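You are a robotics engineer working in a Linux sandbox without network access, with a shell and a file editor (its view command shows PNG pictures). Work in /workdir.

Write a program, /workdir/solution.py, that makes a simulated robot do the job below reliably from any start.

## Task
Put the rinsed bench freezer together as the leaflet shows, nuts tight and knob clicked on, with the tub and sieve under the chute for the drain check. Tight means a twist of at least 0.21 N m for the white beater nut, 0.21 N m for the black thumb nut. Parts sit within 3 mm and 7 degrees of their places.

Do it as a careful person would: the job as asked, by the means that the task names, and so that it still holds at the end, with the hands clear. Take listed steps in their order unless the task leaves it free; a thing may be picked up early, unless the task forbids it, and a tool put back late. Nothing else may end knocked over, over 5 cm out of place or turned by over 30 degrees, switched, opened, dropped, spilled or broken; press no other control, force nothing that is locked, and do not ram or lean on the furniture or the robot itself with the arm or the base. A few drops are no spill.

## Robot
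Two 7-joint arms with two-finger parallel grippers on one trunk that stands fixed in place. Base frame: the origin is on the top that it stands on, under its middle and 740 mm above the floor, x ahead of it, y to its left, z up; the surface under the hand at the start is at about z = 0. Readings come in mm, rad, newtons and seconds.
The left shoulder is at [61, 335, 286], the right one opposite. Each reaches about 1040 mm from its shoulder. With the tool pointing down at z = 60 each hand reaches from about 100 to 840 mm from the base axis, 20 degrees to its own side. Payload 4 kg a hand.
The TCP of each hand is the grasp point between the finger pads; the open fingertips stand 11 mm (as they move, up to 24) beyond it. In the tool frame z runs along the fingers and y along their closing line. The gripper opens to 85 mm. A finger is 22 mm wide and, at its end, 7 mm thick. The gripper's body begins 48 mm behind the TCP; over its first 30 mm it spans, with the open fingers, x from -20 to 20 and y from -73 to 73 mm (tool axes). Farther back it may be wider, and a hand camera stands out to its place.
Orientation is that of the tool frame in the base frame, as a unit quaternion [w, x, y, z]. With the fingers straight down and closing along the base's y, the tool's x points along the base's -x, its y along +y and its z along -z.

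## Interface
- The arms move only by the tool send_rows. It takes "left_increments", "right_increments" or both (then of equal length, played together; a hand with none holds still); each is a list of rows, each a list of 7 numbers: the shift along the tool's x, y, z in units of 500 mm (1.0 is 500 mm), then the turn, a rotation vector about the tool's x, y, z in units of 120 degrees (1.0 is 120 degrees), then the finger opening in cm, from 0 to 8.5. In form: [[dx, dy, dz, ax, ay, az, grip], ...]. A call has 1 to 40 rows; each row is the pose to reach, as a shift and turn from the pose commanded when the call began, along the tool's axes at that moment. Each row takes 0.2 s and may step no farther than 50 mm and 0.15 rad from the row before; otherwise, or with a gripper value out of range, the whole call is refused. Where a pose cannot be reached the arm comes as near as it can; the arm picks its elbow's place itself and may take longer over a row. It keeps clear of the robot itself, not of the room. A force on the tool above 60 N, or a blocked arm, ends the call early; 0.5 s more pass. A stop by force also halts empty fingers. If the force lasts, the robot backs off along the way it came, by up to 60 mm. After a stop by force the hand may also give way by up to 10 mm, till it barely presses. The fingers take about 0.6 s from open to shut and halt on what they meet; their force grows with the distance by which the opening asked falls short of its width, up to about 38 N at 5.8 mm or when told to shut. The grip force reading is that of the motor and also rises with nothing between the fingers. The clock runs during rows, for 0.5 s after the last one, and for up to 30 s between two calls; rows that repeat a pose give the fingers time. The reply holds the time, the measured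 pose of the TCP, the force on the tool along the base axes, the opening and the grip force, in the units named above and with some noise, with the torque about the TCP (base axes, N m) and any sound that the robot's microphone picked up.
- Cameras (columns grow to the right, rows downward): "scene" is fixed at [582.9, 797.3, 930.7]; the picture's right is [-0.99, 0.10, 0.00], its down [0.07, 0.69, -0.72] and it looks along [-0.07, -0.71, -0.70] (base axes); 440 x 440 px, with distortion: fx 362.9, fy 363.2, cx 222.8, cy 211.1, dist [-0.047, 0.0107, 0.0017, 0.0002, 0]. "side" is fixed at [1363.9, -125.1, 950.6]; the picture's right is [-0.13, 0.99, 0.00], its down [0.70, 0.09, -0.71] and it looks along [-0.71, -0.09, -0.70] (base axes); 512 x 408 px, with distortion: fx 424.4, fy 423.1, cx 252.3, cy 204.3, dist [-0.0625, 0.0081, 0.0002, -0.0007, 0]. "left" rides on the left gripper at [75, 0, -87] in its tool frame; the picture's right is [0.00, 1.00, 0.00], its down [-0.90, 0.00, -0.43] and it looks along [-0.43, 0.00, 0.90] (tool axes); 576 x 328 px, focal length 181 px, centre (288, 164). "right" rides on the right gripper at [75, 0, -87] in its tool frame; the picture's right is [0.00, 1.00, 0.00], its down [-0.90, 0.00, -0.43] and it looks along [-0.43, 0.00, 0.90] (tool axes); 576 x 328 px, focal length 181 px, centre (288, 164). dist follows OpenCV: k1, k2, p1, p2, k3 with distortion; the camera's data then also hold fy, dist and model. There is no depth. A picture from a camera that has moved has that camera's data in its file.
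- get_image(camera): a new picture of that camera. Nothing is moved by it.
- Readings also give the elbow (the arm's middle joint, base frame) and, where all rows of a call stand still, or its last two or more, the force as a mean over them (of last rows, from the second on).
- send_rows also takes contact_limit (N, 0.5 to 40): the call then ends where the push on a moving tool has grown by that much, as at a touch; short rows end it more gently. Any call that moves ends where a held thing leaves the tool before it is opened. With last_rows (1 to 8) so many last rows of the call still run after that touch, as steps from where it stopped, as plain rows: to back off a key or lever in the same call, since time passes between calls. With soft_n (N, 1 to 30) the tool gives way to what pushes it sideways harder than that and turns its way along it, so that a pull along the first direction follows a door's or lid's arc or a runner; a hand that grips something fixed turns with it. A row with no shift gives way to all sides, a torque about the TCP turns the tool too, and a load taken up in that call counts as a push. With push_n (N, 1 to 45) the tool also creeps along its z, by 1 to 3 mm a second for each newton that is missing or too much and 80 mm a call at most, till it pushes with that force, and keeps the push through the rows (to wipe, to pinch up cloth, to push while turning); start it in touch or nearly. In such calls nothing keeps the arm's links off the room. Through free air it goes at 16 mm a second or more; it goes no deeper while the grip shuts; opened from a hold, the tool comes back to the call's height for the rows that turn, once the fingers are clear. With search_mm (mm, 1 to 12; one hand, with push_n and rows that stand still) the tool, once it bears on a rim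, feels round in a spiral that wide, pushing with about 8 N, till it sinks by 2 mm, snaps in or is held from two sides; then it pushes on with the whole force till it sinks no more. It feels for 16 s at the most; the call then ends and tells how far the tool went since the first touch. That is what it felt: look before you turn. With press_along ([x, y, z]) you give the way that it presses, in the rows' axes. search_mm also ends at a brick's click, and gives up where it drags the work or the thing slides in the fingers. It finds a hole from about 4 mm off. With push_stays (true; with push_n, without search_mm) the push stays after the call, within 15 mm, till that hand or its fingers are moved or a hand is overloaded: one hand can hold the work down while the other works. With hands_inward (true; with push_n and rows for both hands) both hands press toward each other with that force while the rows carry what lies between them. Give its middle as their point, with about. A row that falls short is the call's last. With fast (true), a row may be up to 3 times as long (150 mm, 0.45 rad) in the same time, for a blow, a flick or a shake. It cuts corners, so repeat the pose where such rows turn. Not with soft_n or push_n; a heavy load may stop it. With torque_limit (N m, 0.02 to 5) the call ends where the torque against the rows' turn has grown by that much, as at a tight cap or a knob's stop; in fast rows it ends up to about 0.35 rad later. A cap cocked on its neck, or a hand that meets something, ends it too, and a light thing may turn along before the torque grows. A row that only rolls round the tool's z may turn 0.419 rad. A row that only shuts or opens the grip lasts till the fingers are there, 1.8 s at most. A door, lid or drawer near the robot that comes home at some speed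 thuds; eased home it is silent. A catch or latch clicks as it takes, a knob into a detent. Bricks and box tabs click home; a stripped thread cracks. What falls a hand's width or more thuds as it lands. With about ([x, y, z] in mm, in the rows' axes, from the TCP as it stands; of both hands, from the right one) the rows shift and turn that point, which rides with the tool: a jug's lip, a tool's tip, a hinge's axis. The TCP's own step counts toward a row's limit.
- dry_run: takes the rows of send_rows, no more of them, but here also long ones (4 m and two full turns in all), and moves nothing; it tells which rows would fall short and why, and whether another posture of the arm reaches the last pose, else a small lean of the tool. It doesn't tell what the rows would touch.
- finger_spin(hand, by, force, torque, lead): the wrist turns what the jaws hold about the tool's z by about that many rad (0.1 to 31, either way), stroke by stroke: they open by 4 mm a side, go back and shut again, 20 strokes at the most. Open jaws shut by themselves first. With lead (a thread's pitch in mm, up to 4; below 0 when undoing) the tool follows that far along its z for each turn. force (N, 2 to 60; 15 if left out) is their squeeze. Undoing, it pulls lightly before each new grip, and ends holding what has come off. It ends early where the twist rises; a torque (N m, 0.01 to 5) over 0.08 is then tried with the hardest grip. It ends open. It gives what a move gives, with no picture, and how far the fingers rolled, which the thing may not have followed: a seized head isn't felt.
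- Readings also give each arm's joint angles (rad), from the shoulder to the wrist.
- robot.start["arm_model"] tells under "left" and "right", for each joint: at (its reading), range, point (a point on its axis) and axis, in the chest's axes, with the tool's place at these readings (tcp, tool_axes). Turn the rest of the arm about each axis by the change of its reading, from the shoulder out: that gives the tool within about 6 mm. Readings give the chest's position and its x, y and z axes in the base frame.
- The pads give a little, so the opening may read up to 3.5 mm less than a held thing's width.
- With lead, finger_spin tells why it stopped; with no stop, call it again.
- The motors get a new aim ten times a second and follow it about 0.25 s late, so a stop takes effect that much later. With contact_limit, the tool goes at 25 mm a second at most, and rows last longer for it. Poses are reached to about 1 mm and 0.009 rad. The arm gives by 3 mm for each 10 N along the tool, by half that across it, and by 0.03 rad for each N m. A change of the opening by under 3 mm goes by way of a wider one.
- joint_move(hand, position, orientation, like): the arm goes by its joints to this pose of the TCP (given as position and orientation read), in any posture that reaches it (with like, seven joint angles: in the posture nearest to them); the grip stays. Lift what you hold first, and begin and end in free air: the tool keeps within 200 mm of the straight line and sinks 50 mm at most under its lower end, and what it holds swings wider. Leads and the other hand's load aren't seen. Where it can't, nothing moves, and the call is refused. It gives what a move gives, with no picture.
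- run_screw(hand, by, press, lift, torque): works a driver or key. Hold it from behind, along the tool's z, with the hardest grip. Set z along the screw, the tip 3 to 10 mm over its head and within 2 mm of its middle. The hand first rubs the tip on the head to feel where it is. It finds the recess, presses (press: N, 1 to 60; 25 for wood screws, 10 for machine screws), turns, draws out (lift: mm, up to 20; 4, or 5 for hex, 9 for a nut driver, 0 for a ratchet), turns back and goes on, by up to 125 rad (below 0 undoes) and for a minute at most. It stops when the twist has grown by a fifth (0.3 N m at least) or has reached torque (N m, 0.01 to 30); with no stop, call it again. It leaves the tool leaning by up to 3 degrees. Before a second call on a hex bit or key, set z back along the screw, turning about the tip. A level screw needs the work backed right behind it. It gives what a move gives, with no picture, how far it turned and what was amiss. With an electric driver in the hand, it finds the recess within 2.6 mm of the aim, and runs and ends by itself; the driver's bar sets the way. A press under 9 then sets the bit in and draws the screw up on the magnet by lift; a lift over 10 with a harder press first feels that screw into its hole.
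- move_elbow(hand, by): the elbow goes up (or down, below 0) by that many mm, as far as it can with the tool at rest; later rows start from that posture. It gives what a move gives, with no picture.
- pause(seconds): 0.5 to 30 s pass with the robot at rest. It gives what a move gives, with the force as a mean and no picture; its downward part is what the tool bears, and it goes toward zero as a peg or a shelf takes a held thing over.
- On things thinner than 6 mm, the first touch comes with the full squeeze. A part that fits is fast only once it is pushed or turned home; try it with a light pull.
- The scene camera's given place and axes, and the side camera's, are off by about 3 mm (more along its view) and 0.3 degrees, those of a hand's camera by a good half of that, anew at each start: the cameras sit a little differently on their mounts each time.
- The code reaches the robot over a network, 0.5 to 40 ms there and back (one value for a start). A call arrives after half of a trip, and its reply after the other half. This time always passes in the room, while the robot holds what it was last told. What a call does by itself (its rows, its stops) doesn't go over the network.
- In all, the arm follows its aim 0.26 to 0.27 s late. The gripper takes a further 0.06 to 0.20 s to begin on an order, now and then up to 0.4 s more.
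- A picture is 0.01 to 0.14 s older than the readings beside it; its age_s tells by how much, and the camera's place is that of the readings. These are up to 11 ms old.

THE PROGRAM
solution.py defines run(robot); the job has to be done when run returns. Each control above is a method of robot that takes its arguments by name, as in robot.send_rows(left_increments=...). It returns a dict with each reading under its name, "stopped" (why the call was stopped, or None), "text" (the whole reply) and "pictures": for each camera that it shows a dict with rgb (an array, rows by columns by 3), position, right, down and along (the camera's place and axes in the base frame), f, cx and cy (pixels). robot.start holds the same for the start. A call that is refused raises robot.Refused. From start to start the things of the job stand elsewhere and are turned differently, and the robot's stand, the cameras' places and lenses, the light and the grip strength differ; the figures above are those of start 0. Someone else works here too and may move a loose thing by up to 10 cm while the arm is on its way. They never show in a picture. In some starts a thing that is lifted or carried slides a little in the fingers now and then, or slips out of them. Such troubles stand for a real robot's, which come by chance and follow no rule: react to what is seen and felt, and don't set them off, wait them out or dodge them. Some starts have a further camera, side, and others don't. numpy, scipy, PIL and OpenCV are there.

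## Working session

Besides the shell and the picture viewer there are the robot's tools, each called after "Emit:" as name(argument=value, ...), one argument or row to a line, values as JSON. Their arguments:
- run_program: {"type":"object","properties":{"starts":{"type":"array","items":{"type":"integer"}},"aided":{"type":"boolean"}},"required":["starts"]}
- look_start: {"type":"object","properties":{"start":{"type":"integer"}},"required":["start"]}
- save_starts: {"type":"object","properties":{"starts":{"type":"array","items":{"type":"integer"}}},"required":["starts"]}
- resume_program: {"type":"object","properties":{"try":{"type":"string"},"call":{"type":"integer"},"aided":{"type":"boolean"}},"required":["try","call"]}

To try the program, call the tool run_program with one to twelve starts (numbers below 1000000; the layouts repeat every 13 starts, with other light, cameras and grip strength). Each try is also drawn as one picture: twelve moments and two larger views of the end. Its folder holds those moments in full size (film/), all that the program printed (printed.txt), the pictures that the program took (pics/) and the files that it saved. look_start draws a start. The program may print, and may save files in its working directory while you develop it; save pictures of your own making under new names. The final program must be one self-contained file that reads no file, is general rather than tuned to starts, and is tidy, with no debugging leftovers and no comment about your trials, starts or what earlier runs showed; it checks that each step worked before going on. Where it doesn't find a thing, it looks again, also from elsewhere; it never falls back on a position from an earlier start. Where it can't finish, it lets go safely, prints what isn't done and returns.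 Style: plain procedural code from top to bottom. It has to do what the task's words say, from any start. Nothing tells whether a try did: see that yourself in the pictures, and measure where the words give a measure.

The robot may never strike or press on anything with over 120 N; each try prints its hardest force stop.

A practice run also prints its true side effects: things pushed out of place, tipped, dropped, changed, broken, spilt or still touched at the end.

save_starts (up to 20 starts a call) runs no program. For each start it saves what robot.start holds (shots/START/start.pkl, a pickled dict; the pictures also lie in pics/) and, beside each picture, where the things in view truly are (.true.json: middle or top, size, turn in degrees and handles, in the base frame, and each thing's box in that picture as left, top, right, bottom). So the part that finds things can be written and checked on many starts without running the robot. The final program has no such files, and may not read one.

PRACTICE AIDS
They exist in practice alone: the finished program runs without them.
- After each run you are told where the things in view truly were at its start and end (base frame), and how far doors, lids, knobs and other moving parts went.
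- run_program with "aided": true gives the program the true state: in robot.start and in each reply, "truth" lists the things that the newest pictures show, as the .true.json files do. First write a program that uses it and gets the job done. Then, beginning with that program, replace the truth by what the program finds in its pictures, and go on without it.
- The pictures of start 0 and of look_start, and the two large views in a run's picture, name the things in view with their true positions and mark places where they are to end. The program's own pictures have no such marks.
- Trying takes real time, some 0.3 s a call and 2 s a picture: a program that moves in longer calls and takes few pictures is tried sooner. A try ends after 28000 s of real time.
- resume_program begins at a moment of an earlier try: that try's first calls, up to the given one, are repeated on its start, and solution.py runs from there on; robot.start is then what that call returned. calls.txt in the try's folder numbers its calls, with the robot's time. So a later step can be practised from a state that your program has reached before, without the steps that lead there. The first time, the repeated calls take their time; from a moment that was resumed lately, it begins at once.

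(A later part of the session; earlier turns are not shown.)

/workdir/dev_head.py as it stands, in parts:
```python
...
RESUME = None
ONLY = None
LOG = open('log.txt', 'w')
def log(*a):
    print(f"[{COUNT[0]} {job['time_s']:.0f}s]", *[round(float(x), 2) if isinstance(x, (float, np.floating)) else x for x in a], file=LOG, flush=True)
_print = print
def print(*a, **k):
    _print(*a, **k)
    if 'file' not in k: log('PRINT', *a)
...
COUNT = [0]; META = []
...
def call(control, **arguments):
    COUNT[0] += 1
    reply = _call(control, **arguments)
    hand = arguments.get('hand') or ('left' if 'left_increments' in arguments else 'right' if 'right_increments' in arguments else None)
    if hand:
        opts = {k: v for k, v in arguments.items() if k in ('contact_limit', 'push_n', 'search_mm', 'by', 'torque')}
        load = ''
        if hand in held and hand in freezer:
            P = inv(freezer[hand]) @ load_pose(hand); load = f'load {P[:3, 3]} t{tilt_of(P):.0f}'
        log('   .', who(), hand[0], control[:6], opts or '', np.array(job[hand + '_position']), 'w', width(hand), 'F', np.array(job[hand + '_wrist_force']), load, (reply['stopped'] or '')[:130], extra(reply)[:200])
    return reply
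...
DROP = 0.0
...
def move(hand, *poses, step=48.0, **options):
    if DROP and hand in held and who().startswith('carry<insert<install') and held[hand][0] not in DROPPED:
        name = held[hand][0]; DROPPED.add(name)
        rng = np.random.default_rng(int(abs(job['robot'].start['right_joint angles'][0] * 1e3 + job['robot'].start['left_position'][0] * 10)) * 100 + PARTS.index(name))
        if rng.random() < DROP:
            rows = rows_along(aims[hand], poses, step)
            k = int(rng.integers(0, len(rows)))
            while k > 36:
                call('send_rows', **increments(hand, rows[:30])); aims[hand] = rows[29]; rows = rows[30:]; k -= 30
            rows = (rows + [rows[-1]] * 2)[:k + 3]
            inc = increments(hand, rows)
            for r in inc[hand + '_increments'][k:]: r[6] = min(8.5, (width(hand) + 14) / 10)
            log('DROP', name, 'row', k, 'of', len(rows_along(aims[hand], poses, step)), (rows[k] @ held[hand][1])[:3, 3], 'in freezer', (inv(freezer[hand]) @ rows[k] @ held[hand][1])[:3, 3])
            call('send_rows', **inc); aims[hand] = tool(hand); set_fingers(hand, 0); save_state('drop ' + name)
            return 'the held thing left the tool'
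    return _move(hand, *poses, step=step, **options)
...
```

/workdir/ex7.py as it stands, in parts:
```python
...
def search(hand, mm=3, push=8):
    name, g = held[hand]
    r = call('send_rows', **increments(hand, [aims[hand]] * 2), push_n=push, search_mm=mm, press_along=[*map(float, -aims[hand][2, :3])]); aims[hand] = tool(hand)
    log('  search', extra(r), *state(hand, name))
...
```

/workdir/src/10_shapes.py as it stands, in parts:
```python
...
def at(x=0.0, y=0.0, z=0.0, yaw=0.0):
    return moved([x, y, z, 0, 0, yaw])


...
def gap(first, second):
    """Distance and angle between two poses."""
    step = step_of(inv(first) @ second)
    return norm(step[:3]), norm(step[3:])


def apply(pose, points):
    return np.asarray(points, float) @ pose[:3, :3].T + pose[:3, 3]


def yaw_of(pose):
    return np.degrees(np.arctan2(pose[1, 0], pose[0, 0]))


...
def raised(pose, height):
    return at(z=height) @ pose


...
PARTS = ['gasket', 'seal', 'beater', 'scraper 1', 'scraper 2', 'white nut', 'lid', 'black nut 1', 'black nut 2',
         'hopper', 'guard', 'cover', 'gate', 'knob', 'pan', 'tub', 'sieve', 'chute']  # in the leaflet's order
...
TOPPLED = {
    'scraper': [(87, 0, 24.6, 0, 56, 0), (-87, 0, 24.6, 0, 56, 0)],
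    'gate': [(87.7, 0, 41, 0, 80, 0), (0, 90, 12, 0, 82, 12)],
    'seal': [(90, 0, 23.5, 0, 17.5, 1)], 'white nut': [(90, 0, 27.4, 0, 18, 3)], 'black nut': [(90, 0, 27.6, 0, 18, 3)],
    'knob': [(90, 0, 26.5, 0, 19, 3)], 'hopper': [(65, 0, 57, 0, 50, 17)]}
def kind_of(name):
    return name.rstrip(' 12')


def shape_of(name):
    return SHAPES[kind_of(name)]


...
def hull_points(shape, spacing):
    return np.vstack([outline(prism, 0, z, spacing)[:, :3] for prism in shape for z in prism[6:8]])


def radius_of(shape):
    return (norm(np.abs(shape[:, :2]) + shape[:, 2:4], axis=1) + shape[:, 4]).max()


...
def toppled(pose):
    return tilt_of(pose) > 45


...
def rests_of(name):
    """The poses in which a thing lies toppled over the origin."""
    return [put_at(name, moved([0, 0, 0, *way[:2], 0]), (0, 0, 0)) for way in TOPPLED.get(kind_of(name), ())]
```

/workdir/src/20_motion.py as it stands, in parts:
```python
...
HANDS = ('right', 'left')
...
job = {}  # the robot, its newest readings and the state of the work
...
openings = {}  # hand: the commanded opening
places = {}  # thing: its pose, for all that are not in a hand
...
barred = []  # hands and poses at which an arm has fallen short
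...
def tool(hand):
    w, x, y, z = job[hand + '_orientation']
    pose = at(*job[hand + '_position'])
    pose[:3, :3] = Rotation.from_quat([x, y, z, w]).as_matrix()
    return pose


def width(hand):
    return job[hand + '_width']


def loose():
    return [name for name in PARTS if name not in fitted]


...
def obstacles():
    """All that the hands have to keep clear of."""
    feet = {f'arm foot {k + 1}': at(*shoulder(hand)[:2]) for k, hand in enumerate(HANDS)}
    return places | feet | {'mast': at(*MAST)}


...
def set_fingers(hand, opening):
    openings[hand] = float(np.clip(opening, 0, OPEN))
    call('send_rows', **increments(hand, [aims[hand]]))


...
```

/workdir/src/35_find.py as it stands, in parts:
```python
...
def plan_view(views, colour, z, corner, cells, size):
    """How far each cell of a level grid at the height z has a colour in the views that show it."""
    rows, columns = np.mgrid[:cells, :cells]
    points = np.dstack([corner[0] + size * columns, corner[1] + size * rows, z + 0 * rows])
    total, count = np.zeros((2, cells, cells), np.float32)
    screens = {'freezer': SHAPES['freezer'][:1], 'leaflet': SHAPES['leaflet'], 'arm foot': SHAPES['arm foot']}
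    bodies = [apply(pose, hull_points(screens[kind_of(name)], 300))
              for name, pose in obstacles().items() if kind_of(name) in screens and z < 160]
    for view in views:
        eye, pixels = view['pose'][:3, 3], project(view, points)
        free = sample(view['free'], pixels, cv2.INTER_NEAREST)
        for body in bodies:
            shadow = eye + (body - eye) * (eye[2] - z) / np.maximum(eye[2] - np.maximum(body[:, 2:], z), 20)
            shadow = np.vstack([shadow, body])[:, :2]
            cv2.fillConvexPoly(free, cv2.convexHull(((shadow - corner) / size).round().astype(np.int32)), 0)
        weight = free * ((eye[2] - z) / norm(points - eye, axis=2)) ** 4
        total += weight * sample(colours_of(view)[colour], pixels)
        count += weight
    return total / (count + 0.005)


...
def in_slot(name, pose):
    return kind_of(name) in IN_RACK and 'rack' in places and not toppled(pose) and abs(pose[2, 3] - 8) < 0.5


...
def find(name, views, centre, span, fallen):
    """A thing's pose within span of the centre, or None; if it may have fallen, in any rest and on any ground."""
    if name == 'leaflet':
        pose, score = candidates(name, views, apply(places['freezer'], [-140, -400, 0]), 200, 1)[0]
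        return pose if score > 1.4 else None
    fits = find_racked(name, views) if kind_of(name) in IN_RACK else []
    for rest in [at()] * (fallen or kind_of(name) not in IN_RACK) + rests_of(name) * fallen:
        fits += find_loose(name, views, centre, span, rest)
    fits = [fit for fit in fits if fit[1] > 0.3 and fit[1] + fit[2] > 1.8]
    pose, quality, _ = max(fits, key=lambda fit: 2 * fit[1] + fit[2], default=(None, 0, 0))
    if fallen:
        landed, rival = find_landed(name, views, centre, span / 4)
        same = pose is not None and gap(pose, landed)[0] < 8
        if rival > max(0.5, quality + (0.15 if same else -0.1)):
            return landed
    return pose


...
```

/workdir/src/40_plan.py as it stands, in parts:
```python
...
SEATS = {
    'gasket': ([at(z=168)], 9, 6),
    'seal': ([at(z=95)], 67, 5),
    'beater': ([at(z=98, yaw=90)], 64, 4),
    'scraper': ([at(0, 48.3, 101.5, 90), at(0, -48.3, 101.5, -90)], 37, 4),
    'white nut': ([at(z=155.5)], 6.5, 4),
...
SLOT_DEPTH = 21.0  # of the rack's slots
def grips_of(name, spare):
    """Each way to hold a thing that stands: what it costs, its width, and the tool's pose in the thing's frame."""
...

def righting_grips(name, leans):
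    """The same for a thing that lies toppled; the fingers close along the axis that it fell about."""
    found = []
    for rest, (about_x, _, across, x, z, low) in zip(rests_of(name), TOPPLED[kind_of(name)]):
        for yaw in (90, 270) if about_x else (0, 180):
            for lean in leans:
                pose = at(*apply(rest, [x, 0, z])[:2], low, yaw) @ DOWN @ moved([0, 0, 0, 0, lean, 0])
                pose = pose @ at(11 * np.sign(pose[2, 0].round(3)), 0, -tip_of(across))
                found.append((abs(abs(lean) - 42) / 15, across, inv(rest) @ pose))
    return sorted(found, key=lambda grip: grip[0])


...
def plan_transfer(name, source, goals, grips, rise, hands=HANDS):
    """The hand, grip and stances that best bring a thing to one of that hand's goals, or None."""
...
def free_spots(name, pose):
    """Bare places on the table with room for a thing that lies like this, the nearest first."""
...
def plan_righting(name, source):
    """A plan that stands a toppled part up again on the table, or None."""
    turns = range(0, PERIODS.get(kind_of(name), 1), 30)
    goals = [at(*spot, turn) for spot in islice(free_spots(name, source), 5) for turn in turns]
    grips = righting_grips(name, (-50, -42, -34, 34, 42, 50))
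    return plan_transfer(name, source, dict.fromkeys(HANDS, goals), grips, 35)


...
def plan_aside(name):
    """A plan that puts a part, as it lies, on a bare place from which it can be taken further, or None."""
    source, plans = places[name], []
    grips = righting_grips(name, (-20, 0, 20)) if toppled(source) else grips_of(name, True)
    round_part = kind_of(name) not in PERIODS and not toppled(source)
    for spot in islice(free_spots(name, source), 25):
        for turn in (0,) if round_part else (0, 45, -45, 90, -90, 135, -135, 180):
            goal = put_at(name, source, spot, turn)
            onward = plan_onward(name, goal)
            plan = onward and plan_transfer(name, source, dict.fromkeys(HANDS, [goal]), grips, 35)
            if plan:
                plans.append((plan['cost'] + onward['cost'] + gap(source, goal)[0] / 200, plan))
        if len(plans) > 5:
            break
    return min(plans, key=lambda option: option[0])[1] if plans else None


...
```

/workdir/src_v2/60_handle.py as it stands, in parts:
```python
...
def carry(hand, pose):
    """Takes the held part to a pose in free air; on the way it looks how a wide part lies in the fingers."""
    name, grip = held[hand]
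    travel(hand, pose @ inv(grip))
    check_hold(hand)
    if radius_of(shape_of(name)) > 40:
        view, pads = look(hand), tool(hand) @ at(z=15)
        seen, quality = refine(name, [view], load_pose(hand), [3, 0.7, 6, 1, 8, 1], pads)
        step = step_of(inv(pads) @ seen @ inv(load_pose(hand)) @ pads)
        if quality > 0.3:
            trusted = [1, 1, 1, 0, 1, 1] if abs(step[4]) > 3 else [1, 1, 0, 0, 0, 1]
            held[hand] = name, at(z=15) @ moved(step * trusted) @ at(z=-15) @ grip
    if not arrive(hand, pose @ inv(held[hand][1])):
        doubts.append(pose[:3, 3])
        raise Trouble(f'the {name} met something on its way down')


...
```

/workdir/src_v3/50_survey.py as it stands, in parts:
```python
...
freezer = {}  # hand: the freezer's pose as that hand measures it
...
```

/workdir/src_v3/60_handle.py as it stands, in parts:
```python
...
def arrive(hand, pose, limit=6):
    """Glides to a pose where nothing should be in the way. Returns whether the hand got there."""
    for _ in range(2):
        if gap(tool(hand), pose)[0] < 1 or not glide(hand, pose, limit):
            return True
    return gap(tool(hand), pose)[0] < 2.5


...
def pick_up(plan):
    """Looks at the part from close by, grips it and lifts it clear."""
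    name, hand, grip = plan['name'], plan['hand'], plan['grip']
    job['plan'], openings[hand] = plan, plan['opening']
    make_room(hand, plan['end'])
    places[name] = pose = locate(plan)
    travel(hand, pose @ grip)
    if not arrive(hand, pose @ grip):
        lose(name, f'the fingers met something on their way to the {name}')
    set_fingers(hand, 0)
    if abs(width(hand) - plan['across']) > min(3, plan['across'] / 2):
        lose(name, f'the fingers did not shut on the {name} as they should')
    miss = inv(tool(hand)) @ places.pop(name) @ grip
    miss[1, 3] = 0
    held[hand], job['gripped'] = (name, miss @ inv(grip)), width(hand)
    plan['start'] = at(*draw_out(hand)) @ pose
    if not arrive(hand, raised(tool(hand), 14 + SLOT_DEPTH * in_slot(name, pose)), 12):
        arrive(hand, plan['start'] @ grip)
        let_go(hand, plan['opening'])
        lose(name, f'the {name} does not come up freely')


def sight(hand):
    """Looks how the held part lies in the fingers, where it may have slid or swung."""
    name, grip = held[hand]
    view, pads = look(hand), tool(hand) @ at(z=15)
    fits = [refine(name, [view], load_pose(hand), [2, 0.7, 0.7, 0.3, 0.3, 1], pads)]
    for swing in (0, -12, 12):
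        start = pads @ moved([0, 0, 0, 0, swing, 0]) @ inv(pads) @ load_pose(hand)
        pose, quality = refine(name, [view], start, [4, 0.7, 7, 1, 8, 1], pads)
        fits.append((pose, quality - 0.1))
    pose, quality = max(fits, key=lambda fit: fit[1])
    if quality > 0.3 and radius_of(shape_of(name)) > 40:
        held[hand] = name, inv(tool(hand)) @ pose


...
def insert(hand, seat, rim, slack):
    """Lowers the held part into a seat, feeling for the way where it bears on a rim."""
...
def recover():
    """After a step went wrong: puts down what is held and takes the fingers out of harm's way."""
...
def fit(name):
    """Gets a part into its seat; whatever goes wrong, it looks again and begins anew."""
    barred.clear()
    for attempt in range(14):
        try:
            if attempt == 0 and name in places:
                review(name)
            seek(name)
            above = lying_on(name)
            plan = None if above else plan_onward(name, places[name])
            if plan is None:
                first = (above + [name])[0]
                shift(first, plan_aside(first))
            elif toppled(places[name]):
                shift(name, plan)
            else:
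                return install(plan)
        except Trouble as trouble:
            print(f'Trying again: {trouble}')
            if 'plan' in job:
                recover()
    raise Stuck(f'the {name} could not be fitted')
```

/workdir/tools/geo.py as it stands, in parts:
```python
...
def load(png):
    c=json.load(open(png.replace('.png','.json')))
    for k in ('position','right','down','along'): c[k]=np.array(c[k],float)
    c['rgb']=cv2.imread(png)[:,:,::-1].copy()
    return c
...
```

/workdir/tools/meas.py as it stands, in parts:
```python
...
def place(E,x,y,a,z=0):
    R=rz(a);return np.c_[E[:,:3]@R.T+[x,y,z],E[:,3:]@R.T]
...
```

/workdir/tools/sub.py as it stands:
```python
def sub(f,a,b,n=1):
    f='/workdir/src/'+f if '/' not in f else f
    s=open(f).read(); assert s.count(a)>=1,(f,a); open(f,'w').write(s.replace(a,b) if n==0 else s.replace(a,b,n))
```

View /workdir/view/m.png

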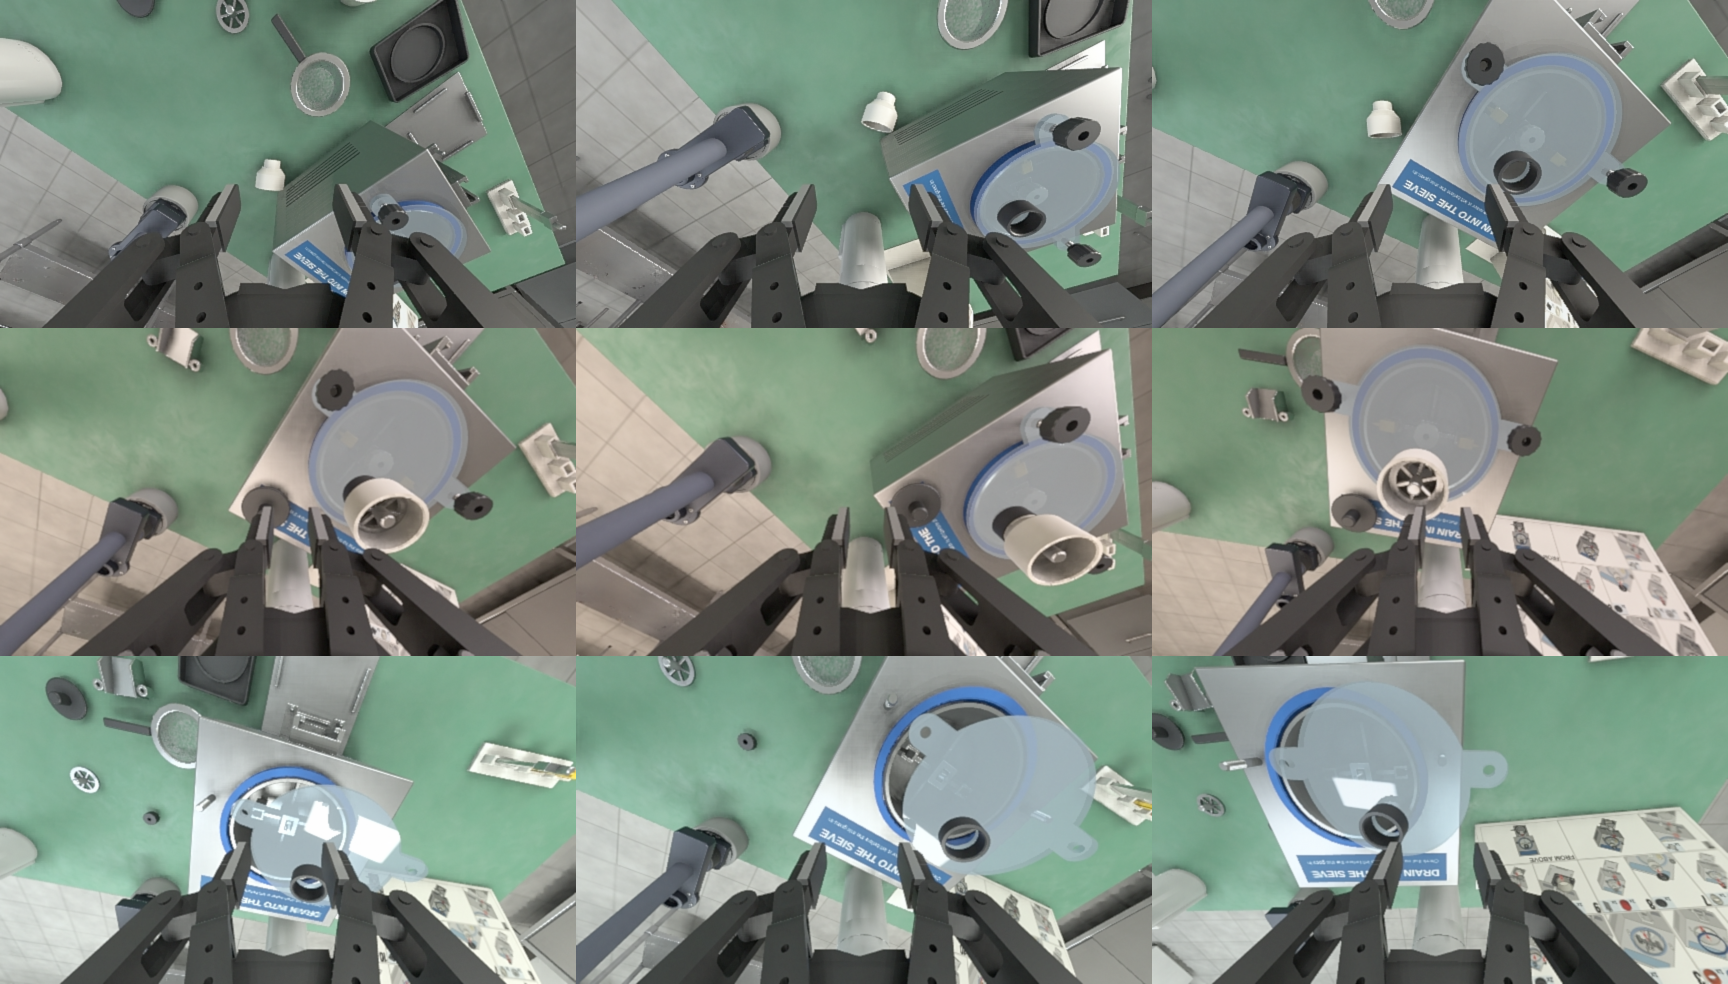

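```bash
cd /workdir && python3 - <<'E'
import re,glob,collections,numpy as np
R=collections.defaultdict(list)
for f in sorted(glob.glob('runs/026*/log.txt')):
    L=[l for l in open(f) if 'FIT' in l and ' sight<' in l]
    for k in range(0,len(L)-3,4):
        g=[re.search(r'FIT (.*?) sight\S* \[(.*?)\] ([\d.]+)',l) for l in L[k:k+4]]
        q=[float(m[3])-0.1*(i>0) for i,m in enumerate(g)]; b=int(np.argmax(q))
        R[g[0][1].rstrip(' 12')].append((b,q[b],np.array(g[b][2].split(),float)))
for n,r in R.items():
    nar=np.array([x[2] for x in r if x[0]==0]); print(f"{n:10s} n{len(r)} q{np.median([x[1] for x in r]):.2f} narrow mean",nar.mean(0).round(1) if len(nar) else '', 'sd',nar.std(0)[:3].round(1) if len(nar) else '','wide',[(x[0],round(x[1],2),x[2][[0,2,4]].tolist()) for x in r if x[0]][:4],sum(x[0]>0 for x in r))
# review false alarms
for f in sorted(glob.glob('runs/026*/log.txt')):
    L=[l for l in open(f) if 'FIT' in l and 'review' in l]
    print(f[14:16],len(L),[(re.search(r'\[(\d+)',l)[1],re.search(r'FIT (.*?) settle',l)[1]) for l in L if float(re.search(r'\] ([\d.]+)(?: TRUE| $)',l)[1])<0.2][:9])
E
grep -n "FIT \(tub\|sieve\|pan\) inspect\|PRINT" runs/024_start34/log.txt | tail -8 | cut -c1-200; python3 - <<'E'
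import re,glob
for f in sorted(glob.glob('/workdir/runs/02[46]*/log.txt')):
    print(f[14:25],[re.sub(r'\s+',' ',re.search(r'FIT (\w+) inspect\S* \[\s*(\S+\s+\S+).*?\] ([\d.]+) ?(?:TRUE-est \[\s*(\S+\s+\S+))?',l).expand(r'\1 \2 q\3 T \4')) for l in open(f) if re.search(r'FIT (tub|sieve|pan) inspect',l)][:3])
E
```

```text
gasket     n11 q0.63 narrow mean [ 0.7  0.2  0.   0.  -0.   0.2] sd [0.9 0.4 0.2] wide [] 0
seal       n13 q0.67 narrow mean [-0.6 -0.  -0.1  0.   0.   0. ] sd [0.9 0.4 0.1] wide [(2, 0.81, [2.2, -2.4, -18.9])] 1
beater     n20 q0.75 narrow mean [-0.1  0.  -0.2 -0.  -0.1  0. ] sd [0.5 0.8 0.3] wide [(1, 0.68, [1.0, 12.2, -0.8])] 1
scraper    n14 q0.70 narrow mean [-0.7 -0.4 -0.1  0.   0.  -0.1] sd [0. 0. 0.] wide [(2, 0.68, [-0.4, 0.3, 8.8]), (2, 0.68, [-0.4, -1.7, 10.0]), (2, 0.72, [-1.8, 0.9, 9.4]), (1, 0.54, [-2.6, 2.8, -1.2])] 13
white nut  n9 q0.68 narrow mean  sd  wide [(2, 0.73, [-6.6, 6.4, 9.0]), (2, 0.64, [-5.1, 5.7, 10.0]), (1, 0.68, [-5.0, 5.1, -1.5]), (2, 0.71, [-5.8, 7.1, 9.6])] 9
lid        n37 q0.69 narrow mean [-0.5  0.7 -0.6 -0.2 -0.   0.4] sd [0.7 0.5 0.2] wide [(1, 0.67, [0.3, -1.8, -2.1]), (1, 0.69, [1.7, -1.8, -3.6]), (1, 0.7, [1.5, -1.4, -4.1]), (1, 0.68, [0.4, -1.8, -3.5])] 14
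black nut  n44 q0.32 narrow mean [ 0.6 -0.2  0.1  0.   0.   0. ] sd [1.5 0.2 0.1] wide [(2, 0.67, [-7.8, 8.3, 6.2]), (1, 0.62, [-5.6, 5.2, -2.9]), (1, 0.68, [-8.1, 9.8, -3.5]), (2, 0.31, [-2.1, -5.3, -4.4])] 37
hopper     n11 q0.53 narrow mean [-0.2 -0.   0.2  0.   0.   0. ] sd [1.  0.4 0.3] wide [(1, 0.37, [4.1, 7.0, 6.1]), (1, 0.35, [4.7, 6.3, 6.1]), (1, 0.38, [1.5, 11.9, 6.4]), (1, 0.42, [4.5, 6.6, 1.4])] 4
guard      n6 q0.78 narrow mean [-0.3  0.2  0.   0.   0.   0. ] sd [0.8 0.3 0.2] wide [] 0
cover      n5 q0.65 narrow mean [ 0.1  0.2  0.1  0.  -0.   0. ] sd [0.8 0.1 0.1] wide [(3, 0.66, [-1.0, -1.3, -8.0]), (3, 0.69, [-1.8, -0.5, -9.5])] 2
gate       n13 q0.53 narrow mean [ 0.4  0.1  0.1 -0.   0.   0.1] sd [0.9 0.4 0.2] wide [(1, 0.48, [1.2, 6.4, -7.2]), (2, 0.43, [1.2, 2.7, -4.0]), (1, 0.53, [0.8, -2.6, 4.6]), (2, 0.47, [1.5, 5.0, 6.3])] 7
knob       n8 q0.69 narrow mean  sd  wide [(1, 0.67, [-1.5, 1.9, 4.6]), (1, 0.65, [-3.0, 3.3, 5.0]), (3, 0.71, [-2.2, 2.6, -8.2]), (1, 0.66, [-2.4, 4.3, 4.2])] 8
chute      n14 q0.85 narrow mean [-1.  -0.2 -0.3  0.   0.   0.1] sd [0.3 0.4 0.2] wide [(1, 0.76, [0.1, -0.3, -1.0]), (3, 0.84, [-0.2, -3.0, -1.3]), (2, 0.86, [0.0, -1.4, -0.4]), (1, 0.84, [0.0, -1.2, 0.5])] 5
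pan        n10 q0.68 narrow mean [-0.2 -0.1  0.6  0.1 -0.1 -0. ] sd [1.1 0.7 0.3] wide [(3, 0.53, [0.9, 3.9, -11.9]), (1, 0.63, [1.5, -0.8, -5.2])] 2
tub        n7 q0.65 narrow mean  sd  wide [(1, 0.61, [1.0, 2.1, -0.3]), (1, 0.65, [0.4, 1.2, 0.0]), (2, 0.59, [-0.5, 1.5, 11.9]), (1, 0.65, [0.4, 0.2, -0.3])] 7
sieve      n7 q0.68 narrow mean [ 1.8 -0.1  0.2  0.   0.   0.6] sd [1.8 0.2 0. ] wide [(2, 0.69, [-1.8, 5.4, -0.1]), (2, 0.63, [-1.9, 6.0, 0.1]), (2, 0.7, [-0.1, -3.1, -0.1]), (2, 0.68, [-1.9, 5.5, -0.8])] 5
33 66 []
34 74 []
35 62 []
36 59 []
37 43 [('2868', 'beater'), ('2910', 'beater'), ('2964', 'beater')]
38 55 []
39 65 []
40 51 []
41 57 []
42 52 []
43 33 []
44 46 []
471:[518 1601s] PRINT Trying again: the sieve is not where it was
485:[535 1635s] PRINT Trying again: the sieve is not where it was
517:[573 1707s]   FIT sieve inspect<install<fit [-3.5  2.3  0.8 -0.4 -0.7  1.4] 0.5 TRUE-est [ -5.1 -21.4  -1.5] tilt 15 yaw 0
520:[577 1711s]   FIT sieve inspect<install<fit [-3.   1.7  0.9 -0.3 -0.2  1.8] 0.39 TRUE-est [ -5.1 -21.4  -1.5] tilt 15 yaw 0
521:[577 1711s]   FIT sieve inspect<install<fit [-9.   3.7 -6.7 -0.1  0.3  0.1] 0.45 TRUE-est [ -5.1 -21.4  -1.5] tilt 15 yaw 0
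522:[577 1711s] PRINT Trying again: the sieve sits beside its place
542:[599 1740s]   FIT sieve inspect<install<fit [-1.  -2.2  1.   0.4 -0.3  1.1] 0.67 TRUE-est [ 0.9 -2.4  0.5] tilt 5 yaw 1
563:[619 1769s] PRINT The freezer is put together.
024_start33 ['pan 0.2 -0.6 q0.8 T -0.9 -0.4', 'tub 1.9 0.7 q0.88 T 0.1 -1.4', 'sieve -0.7 -1.3 q0.76 T 1. -0.9']
024_start34 ['pan 0.2 -0. q0.68 T -1.1 0.1', 'tub 0. -0.1 q0.74 T -1.1 0.1', 'sieve -3.5 2.3 q0.5 T -5.1 -21.4']
024_start35 ['pan 1. 1.4 q0.69 T 1.3 1.7', 'tub 0.7 -0. q0.76 T 0.3 -0.3', 'sieve 0.2 -0.6 q0.75 T 1.3 0.2']
024_start36 ['pan 0.7 -0.6 q0.77 T 0.6 -0.7', 'tub 0.2 0.9 q0.8 T 0.6 -0.7', 'sieve -0.8 -0.9 q0.72 T 0.6 -1.2']
024_start37 ['pan -0.1 0.7 q0.76 T 0.9 -0.4', 'tub 0.9 1. q0.79 T 1.9 -1.4', 'sieve 1.2 1. q0.74 T -0.1 1.1']
024_start38 ['pan 0.7 -0.5 q0.7 T -1.4 -0.9', 'tub 0.8 0.3 q0.88 T -0.4 -1.9', 'sieve 1.1 -1. q0.66 T 0.6 -0.4']
024_start39 []
024_start40 []
024_start41 ['pan 1.3 -0.5 q0.76 T -1.9 0.6', 'tub 1.5 2.6 q0.8 T 2.1 -1.4', 'tub 1.7 2.6 q0.81 T 2.1 -1.4']
024_start42 ['pan -0.4 0.1 q0.74 T -0.4 0.7', 'tub -0.1 1.2 q0.77 T 0.6 0.7']
024_start43 ['pan -0.8 0.2 q0.8 T 1.3 -0.4', 'tub 1.7 -0.7 q0.87 T 0.3 0.6', 'sieve -1. 1.4 q0.79 T -0.9 -1.1']
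024_start44 ['pan 0.2 0.7 q0.7 T -0.3 -0.6', 'tub -0.2 -0.5 q0.78 T -0.3 -0.6', 'sieve -1.6 1.1 q0.71 T -1.4 -2.1']
026_start33 []
026_start34 ['pan 0.6 0.3 q0.7 T -0.2 0.9', 'tub 1.9 1. q0.74 T -0.2 -1.1', 'sieve -0.5 -1.2 q0.6 T -0.2 -0.6']
026_start35 []
026_start36 ['pan -0. -0.7 q0.8 T -0.3 -1.6', 'tub 1.5 0.8 q0.79 T 0.7 -1.6', 'sieve 0.9 -1. q0.71 T 0.7 0.9']
026_start37 ['pan 0.7 -0. q0.79 T 0.8 -0.5', 'tub 1.8 0.5 q0.75 T 0.8 -2.5', 'sieve 0.7 1.5 q0.77 T -1.2 -0.']
026_start38 ['pan -0.1 0.5 q0.76 T -0.3 -0.7', 'tub 0.5 0.7 q0.85 T 0.7 -1.7']
026_start39 ['pan 0.8 0.6 q0.78 T 0. 0.6', 'tub 1.2 -1.1 q0.87 T 0. 1.6', 'sieve -1.1 0.2 q0.83 T 0.2 -0.5']
026_start40 ['pan 0.3 0.3 q0.65 T -0.7 0.1', 'tub 2.7 0.2 q0.64 T 0.3 -2.9', 'sieve -0.7 -0.2 q0.68 T 0.3 -0.4']
026_start41 ['pan -0.9 0.2 q0.79 T 0.2 -0.3']
026_start42 ['pan 1. 0.4 q0.71 T -1.3 -0.3', 'tub 2.5 -0.5 q0.81 T -0.3 -2.3', 'sieve -0.5 0.5 q0.68 T -1.3 -1.8']
026_start43 []
026_start44 ['pan -0.2 -0.6 q0.71 T -0.3 -1.7']
```

```bash
cd /workdir && grep -h "FIT tub sight" runs/026_start{40,42,37}/log.txt | cut -c1-120; grep -A12 "FIT tub sight" runs/026_start40/log.txt | tail -12 | cut -c1-210; python3 - <<'E'
import sys; sys.path.insert(0,'tools')
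from sub import sub
f='35_find.py'
sub(f,"""    bodies = [apply(pose, hull_points(screens[kind_of(name)], 300))
              for name, pose in obstacles().items() if kind_of(name) in screens and z < 160]
""","""    screens |= {kind_of(name): shape_of(name) for name in fitted}
    bodies = [apply(pose, hull_points(screens[kind_of(name)], 300))
              for name, pose in obstacles().items() if kind_of(name) in screens and name not in loose() and z < 160]
""")
sub(f,"    fits = [fit for fit in fits if fit[1] > 0.3 and fit[1] + fit[2] > 1.8]\n",
"""    fits = [(pose, quality, score) for pose, quality, score in fits
            if quality > 0.3 and quality + score > (1.55 if toppled(pose) and quality > 0.42 else 1.8)]
""")
f='40_plan.py'
sub(f,'''def righting_grips(name, leans):
    """The same for a thing that lies toppled; the fingers close along the axis that it fell about."""
    found = []
    for rest, (about_x, _, across, x, z, low) in zip(rests_of(name), TOPPLED[kind_of(name)]):
        for yaw in (90, 270) if about_x else (0, 180):
''','''def toppled_grips(name, leans, lengthwise=False):
    """The same for a toppled thing; the fingers close along the axis that it fell about, or along its length."""
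    found = []
    for rest, (about_x, _, across, x, z, low) in zip(rests_of(name), TOPPLED[kind_of(name)]):
        if lengthwise:
            across = shape_of(name)[:, 7].max()
            z = across / 2
        for yaw in (90, 270) if bool(about_x) != lengthwise else (0, 180):
''')
sub(f,"grips = righting_grips(name, (-50","grips = toppled_grips(name, (-50")
sub(f,"""    grips = righting_grips(name, (-20, 0, 20)) if toppled(source) else grips_of(name, True)
""","""    grips = toppled_grips(name, (-20, 0, 20)) if toppled(source) else grips_of(name, True)
    if toppled(source) and name not in ('gate', 'hopper'):
        grips += toppled_grips(name, (-35, -20, 20, 35), True)
    # Grips that cannot even take the part up are not worth trying for each place.
    grips = [grip for grip in grips if plan_transfer(name, source, dict.fromkeys(HANDS, [source]), [grip], 35)]
    if not toppled(source):
        source = at(*source[:3, 3], yaw_of(source))
""")
sub(f,"""    for spot in islice(free_spots(name, source), 25):
        for turn in (0,) if round_part""","""    for spot in islice(free_spots(name, source), 25 * bool(grips)):
        for turn in (0,) if round_part""")
sub(f,"plan = onward and plan_transfer(name, source, dict.fromkeys(HANDS, [goal]), grips, 35)","plan = onward and plan_transfer(name, places[name], dict.fromkeys(HANDS, [goal]), grips, 35)")
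f='60_handle.py'
sub(f,"""    if not arrive(hand, raised(tool(hand), 14 + SLOT_DEPTH * in_slot(name, pose)), 12):
""","""    seats, rim, _ = SEATS[kind_of(name)]
    seated = any(gap(pose, freezer[hand] @ seat)[0] < 12 for seat in seats)
    if not arrive(hand, raised(tool(hand), rim + 7 if seated else 14 + SLOT_DEPTH * in_slot(name, pose)), 12):
""")
sub(f,"    if quality > 0.3 and radius_of(shape_of(name)) > 40:\n","    if quality > 0.3:\n")
sub(f,"    sight(hand)\n    if not arrive","    if radius_of(shape_of(name)) > 40:\n        sight(hand)\n    if not arrive")
sub(f,"""    barred.clear()
    for attempt in range(14):
        try:
            if attempt == 0""","""    barred.clear()
    troubles = []
    for attempt in range(14):
        try:
            if attempt == 0""")
sub(f,"""            if 'plan' in job:
                recover()
    raise""","""            if 'plan' in job:
                recover()
            troubles.append(str(trouble))
            if troubles.count(str(trouble)) > 3 and 'slipped' not in str(trouble):
                break
    raise""")
d='/workdir/dev_head.py'
sub(d,"aims[hand] = tool(hand); set_fingers(hand, 0); save_state","aims[hand] = tool(hand); openings[hand] = width(hand); job['gripped'] = 999; save_state")
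sub(d,"    COUNT[0] += 1\n    reply","    COUNT[0] += 1\n    if job['time_s'] > CAP: raise SystemExit('cap')\n    reply")
sub(d,"ONLY = None\n","ONLY = None\nCAP = 2300\nODDS = {}\n")
sub(d,"if rng.random() < DROP:","if rng.random() < ODDS.get(kind_of(name), DROP):")
sub(d,"* 100 + PARTS.index(name))","* 100 + 37 + PARTS.index(name))")
E
sed -n '/^def plan_aside/,/^def lying_on/p' src/40_plan.py
export OMP_NUM_THREADS=1; (timeout 400 python3 tools/fd.py 35@403 36@399 34@155 35@512 36@430 > /tmp/a.txt 2>&1 & (timeout 400 python3 tools/remap.py 024_start42 024_start39; python3 tools/lr.py 026_start41 | cut -c1-70 ) > /tmp/b.txt 2>&1; wait; cat /tmp/a.txt /tmp/b.txt)
```

```text
[679 1089s]   FIT tub sight<carry<insert [-1.   0.3  0.3 -0.1 -0.  -0.2] 0.36 TRUE-est [-2.1 -1.8 -2.1] tilt 3
[679 1089s]   FIT tub sight<carry<insert [-2.4 -0.4  3.  -1.9 -0.9 -0.1] 0.69 TRUE-est [-2.1 -1.8 -2.1] tilt 3
[679 1089s]   FIT tub sight<carry<insert [-2.1 -0.3  1.3 -0.7  9.4 -0.2] 0.41 TRUE-est [ 3.5 -1.7 -2.3] tilt 3
[679 1089s]   FIT tub sight<carry<insert [ -2.5  -0.4   3.2  -1.8 -12.6   0.1] 0.65 TRUE-est [-7.6 -1.7 -3. ] tilt 3
[841 1349s]   FIT tub sight<carry<insert [ 0.6  0.2  0.1 -0.  -0.   0.2] 0.46 TRUE-est [-0.4 -1.9 -0.9] tilt 3
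[841 1349s]   FIT tub sight<carry<insert [-0.3 -0.4  2.6 -1.6 -0.2 -0. ] 0.74 TRUE-est [-0.4 -1.9 -0.9] tilt 3
[841 1349s]   FIT tub sight<carry<insert [-0.1 -0.2  0.9 -0.5  9.7 -0.1] 0.5 TRUE-est [ 5.5 -1.8 -1.5] tilt 3
[841 1349s]   FIT tub sight<carry<insert [ -0.4  -0.4   2.7  -1.5 -12.1   0.2] 0.75 TRUE-est [-6.2 -1.8 -1.5] tilt 3
[2952 8092s]   FIT tub sight<carry<insert [ 0.3 -0.5 -0.2  0.1 -0.   0.1] 0.4 TRUE-est [ 0.6 -2.1 -0.7] tilt 3
[2952 8092s]   FIT tub sight<carry<insert [-0.5 -0.6  1.6 -1.6  0.1 -0. ] 0.68 TRUE-est [ 0.6 -2.1 -0.7] tilt 3
[2952 8092s]   FIT tub sight<carry<insert [-0.5 -0.6  1.5 -1.6 11.9 -0.2] 0.69 TRUE-est [ 6.1 -2.  -1.5] tilt 3
[2952 8092s]   FIT tub sight<carry<insert [ -0.5  -0.5   1.6  -1.5 -11.8   0.2] 0.66 TRUE-est [-5.  -2.  -1.1] tilt 3
[680 1091s]    . arrive<carry<insert r send_r {'contact_limit': 6} [ 547.3 -296.5   85. ] w 4.3 F [ 0.  -0.4 -0.7] load [191.   -0.1  20.4] t0  
[681 1091s]    . insert<install<fit r send_r {'contact_limit': 5} [ 548.1 -297.2   85.2] w 4.3 F [-0.2  0.3 -0.9] load [191.8  -0.9  20.5] t0  
[682 1093s]    . insert<install<fit r send_r {'contact_limit': 3} [ 548.4 -297.6   74.1] w 4.3 F [ 0.2  0.9 -0.1] load [191.5  -0.5  10. ] t0  
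[683 1094s]    . insert<install<fit r send_r {'contact_limit': 5} [ 548.6 -297.7   74. ] w 4.3 F [-1.3  0.   0.9] load [191.8  -0.6   9.9] t0 stopped in row 1 (right hand): the force on the tool changed by as m
[684 1095s]    . set_fingers<let_go<install r send_r  [ 548.6 -297.8   73.9] w 14.0 F [-0.5 -0.5  0.6]   
[685 1096s]    . rise<let_go<install r send_r {'contact_limit': 10} [ 547.6 -297.5   94.5] w 14.0 F [ 0.  -0.4  0. ]   
[686 1098s]    . inspect<install<fit r send_r  [ 548.3 -297.9  123.9] w 14.0 F [0.7 0.3 0.5]   
[688 1099s]   FIT tub inspect<install<fit [ 2.7  0.2  1.5  0.1 -2.4 -0. ] 0.64 TRUE-est [ 0.3 -2.9  2.5] tilt 4
[688 1099s] STATE 688 tub
[689 1102s]    . travel<review<fit r send_r  [ 326.7 -190.6  331. ] w 14.0 F [-0.1  0.7  0. ]   
[691 1103s]   FIT sieve settle<review<fit [ 0.9 -0.4 -0.  -0.   0.   0.3] 0.81 TRUE-est [-0.2  0.1  0.5] tilt 0 yaw -1
[691 1103s] PICK sieve right lean 0 rolls 52 73 open 35.6 22.6 [406.  -76.5   0. ] -> [ 547.7 -250.1   35. ]
def plan_aside(name):
    """A plan that puts a part, as it lies, on a bare place from which it can be taken further, or None."""
    source, plans = places[name], []
    grips = toppled_grips(name, (-20, 0, 20)) if toppled(source) else grips_of(name, True)
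    if toppled(source) and name not in ('gate', 'hopper'):
        grips += toppled_grips(name, (-35, -20, 20, 35), True)
    # Grips that cannot even take the part up are not worth trying for each place.
    grips = [grip for grip in grips if plan_transfer(name, source, dict.fromkeys(HANDS, [source]), [grip], 35)]
    if not toppled(source):
        source = at(*source[:3, 3], yaw_of(source))
    round_part = kind_of(name) not in PERIODS and not toppled(source)
    for spot in islice(free_spots(name, source), 25 * bool(grips)):
        for turn in (0,) if round_part else (0, 45, -45, 90, -90, 135, -135, 180):
            goal = put_at(name, source, spot, turn)
            onward = plan_onward(name, goal)
            plan = onward and plan_transfer(name, places[name], dict.fromkeys(HANDS, [goal]), grips, 35)
            if plan:
                plans.append((plan['cost'] + onward['cost'] + gap(source, goal)[0] / 200, plan))
        if len(plans) > 5:
            break
    return min(plans, key=lambda option: option[0])[1] if plans else None


def lying_on(name):
35@403 cover 2s t1/0 err [0.7 0.9 0.2] z181.0 | landed q0.67 USED | on 0.1 0s
36@399 hopper 4s t65/65 err [-2.8 -2.6 -0.9] z26.0 | landed q0.23 t9/65 err [-10.    3.8  -0.1] z26.0 | aside None 2s
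34@155 scraper 1 9s t87/87 err [-1.3  0.7 -0.4] z5.0 | landed q0.16 t4/87 err [-22.3  15.5 -33.3] z5.0 | aside None 0s
35@512 gate 8s t88/88 err [-0.2  0.9 -0. ] z5.0 | landed q0.22 t4/88 err [-29.1 -15.9 -38. ] z5.0 | aside 2.4 2s
36@430 gate 7s t0/88 err [-226.5   81.4  -45. ] z5.0 | landed q0.25 t0/88 err [-108.9    6.4  -43.6] z5.0 | on 3.3 0s
== 024_start42 bad [] weak [(2.18, 0.69, 'beater'), (2.27, 0.6, 'gate'), (2.34, 0.58, 'scraper 2')] gasket: [beater aside r0 c0 [ 545. -810.]]r0 c5 | sieve: [aside r0 c1 [319.  -0.]]r0 c1 (6s)
== 024_start39 bad [] weak [(2.25, 0.69, 'black nut 2'), (2.34, 0.71, 'black nut 1'), (2.36, 0.75, 'knob')] black nut 1: [aside l30 c4 [183. 167.]]r0 c0 (3s)
gasket       0.1s rows 22 in 24 out 37 clear 14 strain -10 z [32, 122,
seal         0.1s rows 23 in 1 out 23 clear 14 strain -107 z [14, 14, 
beater       0.2s rows 47 in 1 out 23 clear 14 strain -72 z [14, 14, 1
scraper 1    0.2s rows 58 in 2 out 47 clear 14 strain -59 z [43, 43, 1
scraper 2    0.1s rows 37 in 2 out 47 clear 14 strain -71 z [43, 22, 1
white nut    0.1s rows 29 in 0 out 23 clear 14 strain -107 z [14, 14, 
lid          0.1s rows 44 in 4 out 7 clear 14 strain -61 z [14, 14, 14
black nut 1  0.1s rows 47 in 2 out 7 clear 14 strain -85 z [33, 14, 14
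black nut 2  0.1s rows 38 in 8 out 8 clear 14 strain -119 z [14, 14, 2
hopper       0.1s rows 31 in 0 out 6 clear 14 strain -74 z [14, 14, 14
guard        0.1s rows 25 in 4 out 7 clear 14 strain -73 z [14, 14, 49
cover        0.1s rows 41 in 3 out 7 clear 14 strain -73 z [14, 14, 14
gate         0.1s rows 49 in 4 out 10 clear 14 strain -139 z [43, 43, 
knob         0.1s rows 48 in 4 out 7 clear 14 strain -34 z [14, 14, 14
pan          0.1s rows 28 in 8 out 28 clear 14 strain -134 z [14, 14, 
tub          0.1s rows 28 in 5 out 19 clear 14 strain -74 z [14, 14, 1
sieve        0.1s rows 29 in 1 out 11 clear 14 strain -143 z [14, 14, 
chute        0.2s rows 42 in 2 out 10 clear 15 strain -20 z [14, 14, 1
```

```bash
cd /workdir && python3 -c "
import pickle,numpy as np
s=pickle.load(open('shots/0/start.pkl','rb')); print(np.degrees(s['arm_model']['right']['range']).round().tolist())"; for f in runs/02[456]*/log.txt; do grep -h "FIT tub \(sight\|carry\)" $f | head -1 | sed 's/.*TRUE-est//'; done | tr '\n' ';'; echo; for f in runs/02[456]*/log.txt; do grep -h "FIT tub inspect" $f | head -1 | sed 's/.*tilt//'; done | tr '\n' ';'; echo; for f in runs/026*/log.txt; do grep -h "FIT \(pan\|sieve\|lid\) sight" $f | awk 'NR%4==1' | head -3 | sed 's/.*FIT \(\w*\).*TRUE-est/\1/' ; done | sort | tr '\n' ';'
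```

```text
[[-175.0, 175.0], [-126.0, 126.0], [-175.0, 175.0], [2.0, 145.0], [-175.0, 175.0], [-117.0, 117.0], [-175.0, 175.0]]
 [ 0.2 -2.4 -1. ] tilt 3; [-1.  -1.7 -0.6] tilt 3; [-0.2 -1.8 -1.2] tilt 3; [ 0.4 -2.3 -0.3] tilt 3; [-0.8 -1.7 -1.1] tilt 4; [ 0.4 -1.8 -1.2] tilt 3; [ 0.  -1.8 -1.5] tilt 3; [-2.2 -1.9 -1.6] tilt 3; [-2.3  0.1 -0.8] tilt 3; [ 1.8 -1.2 -1.5] tilt 3; [-0.2 -2.4 -1.6] tilt 4; [ 2.6 -2.6 -0.5] tilt 3; [-1.1 -2.1 -1.7] tilt 3; [-0.3 -1.8 -0.7] tilt 3; [ 1.  -1.7 -1.1] tilt 3; [ 0.1 -2.1 -1.5] tilt 3; [ 0.6 -2.1 -0.7] tilt 3; [ 0.3 -2.4 -1.2] tilt 3; [-3.1 -0.6 -1.4] tilt 3; [-2.1 -1.8 -2.1] tilt 3; [-0.4 -1.9 -0.9] tilt 3;
 0; 0; 0; 0; 0; 0; 0; 0; 0; 0; 0; 4; 0; 0; 0; 0; 0; 0; 4; 0;
lid [ 0.1 -0.1  1.8] tilt 1 yaw 1;lid [ 0.3 -1.1  0.7] tilt 0 yaw 0;lid [-0.3  0.   1. ] tilt 0 yaw -1;lid [-0.3  0.1  1. ] tilt 0 yaw 0;lid [-0.3  0.5  1. ] tilt 0 yaw 0;lid [-0.3 -0.7  0.3] tilt 0 yaw 0;lid [-0.5  0.   0.5] tilt 1 yaw 0;lid [-0.5 -0.4  1.1] tilt 0 yaw -0;lid [-0.7 -0.1  0.5] tilt 0 yaw 0;lid [-0.7 -0.2  1.4] tilt 0 yaw -0;lid [-0.7 -1.1  0.7] tilt 0 yaw 0;lid [-1.2  0.3  1.2] tilt 0 yaw -0;pan [ 0.6 -0.3  1.4] tilt 6 yaw 0;pan [ 0.7  0.8 -5.5] tilt 2 yaw 0;pan [ 0.7 -0.4 -1. ] tilt 1 yaw 0;pan [-0.   0.1 -0.4] tilt 1 yaw -0;pan [-0.6  0.4 -0.4] tilt 1 yaw -0;pan [-0.6  0.8 -1.6] tilt 1 yaw 0;pan [-0.6 -0.9 -0.6] tilt 0 yaw -1;pan [-0.8  0.2 -1.2] tilt 1 yaw -0;pan [0.5 0.2 0. ] tilt 1 yaw 0;sieve [  5.6  -1.6 -15.6] tilt 14 yaw -5;sieve [ 0.  -0.3  0.9] tilt 0 yaw -0;sieve [ 0.1 -0.   0.7] tilt 0 yaw -0;sieve [ 0.6 -0.7  1.1] tilt 0 yaw 0;sieve [-0.5  0.9  0.7] tilt 0 yaw -0;
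```

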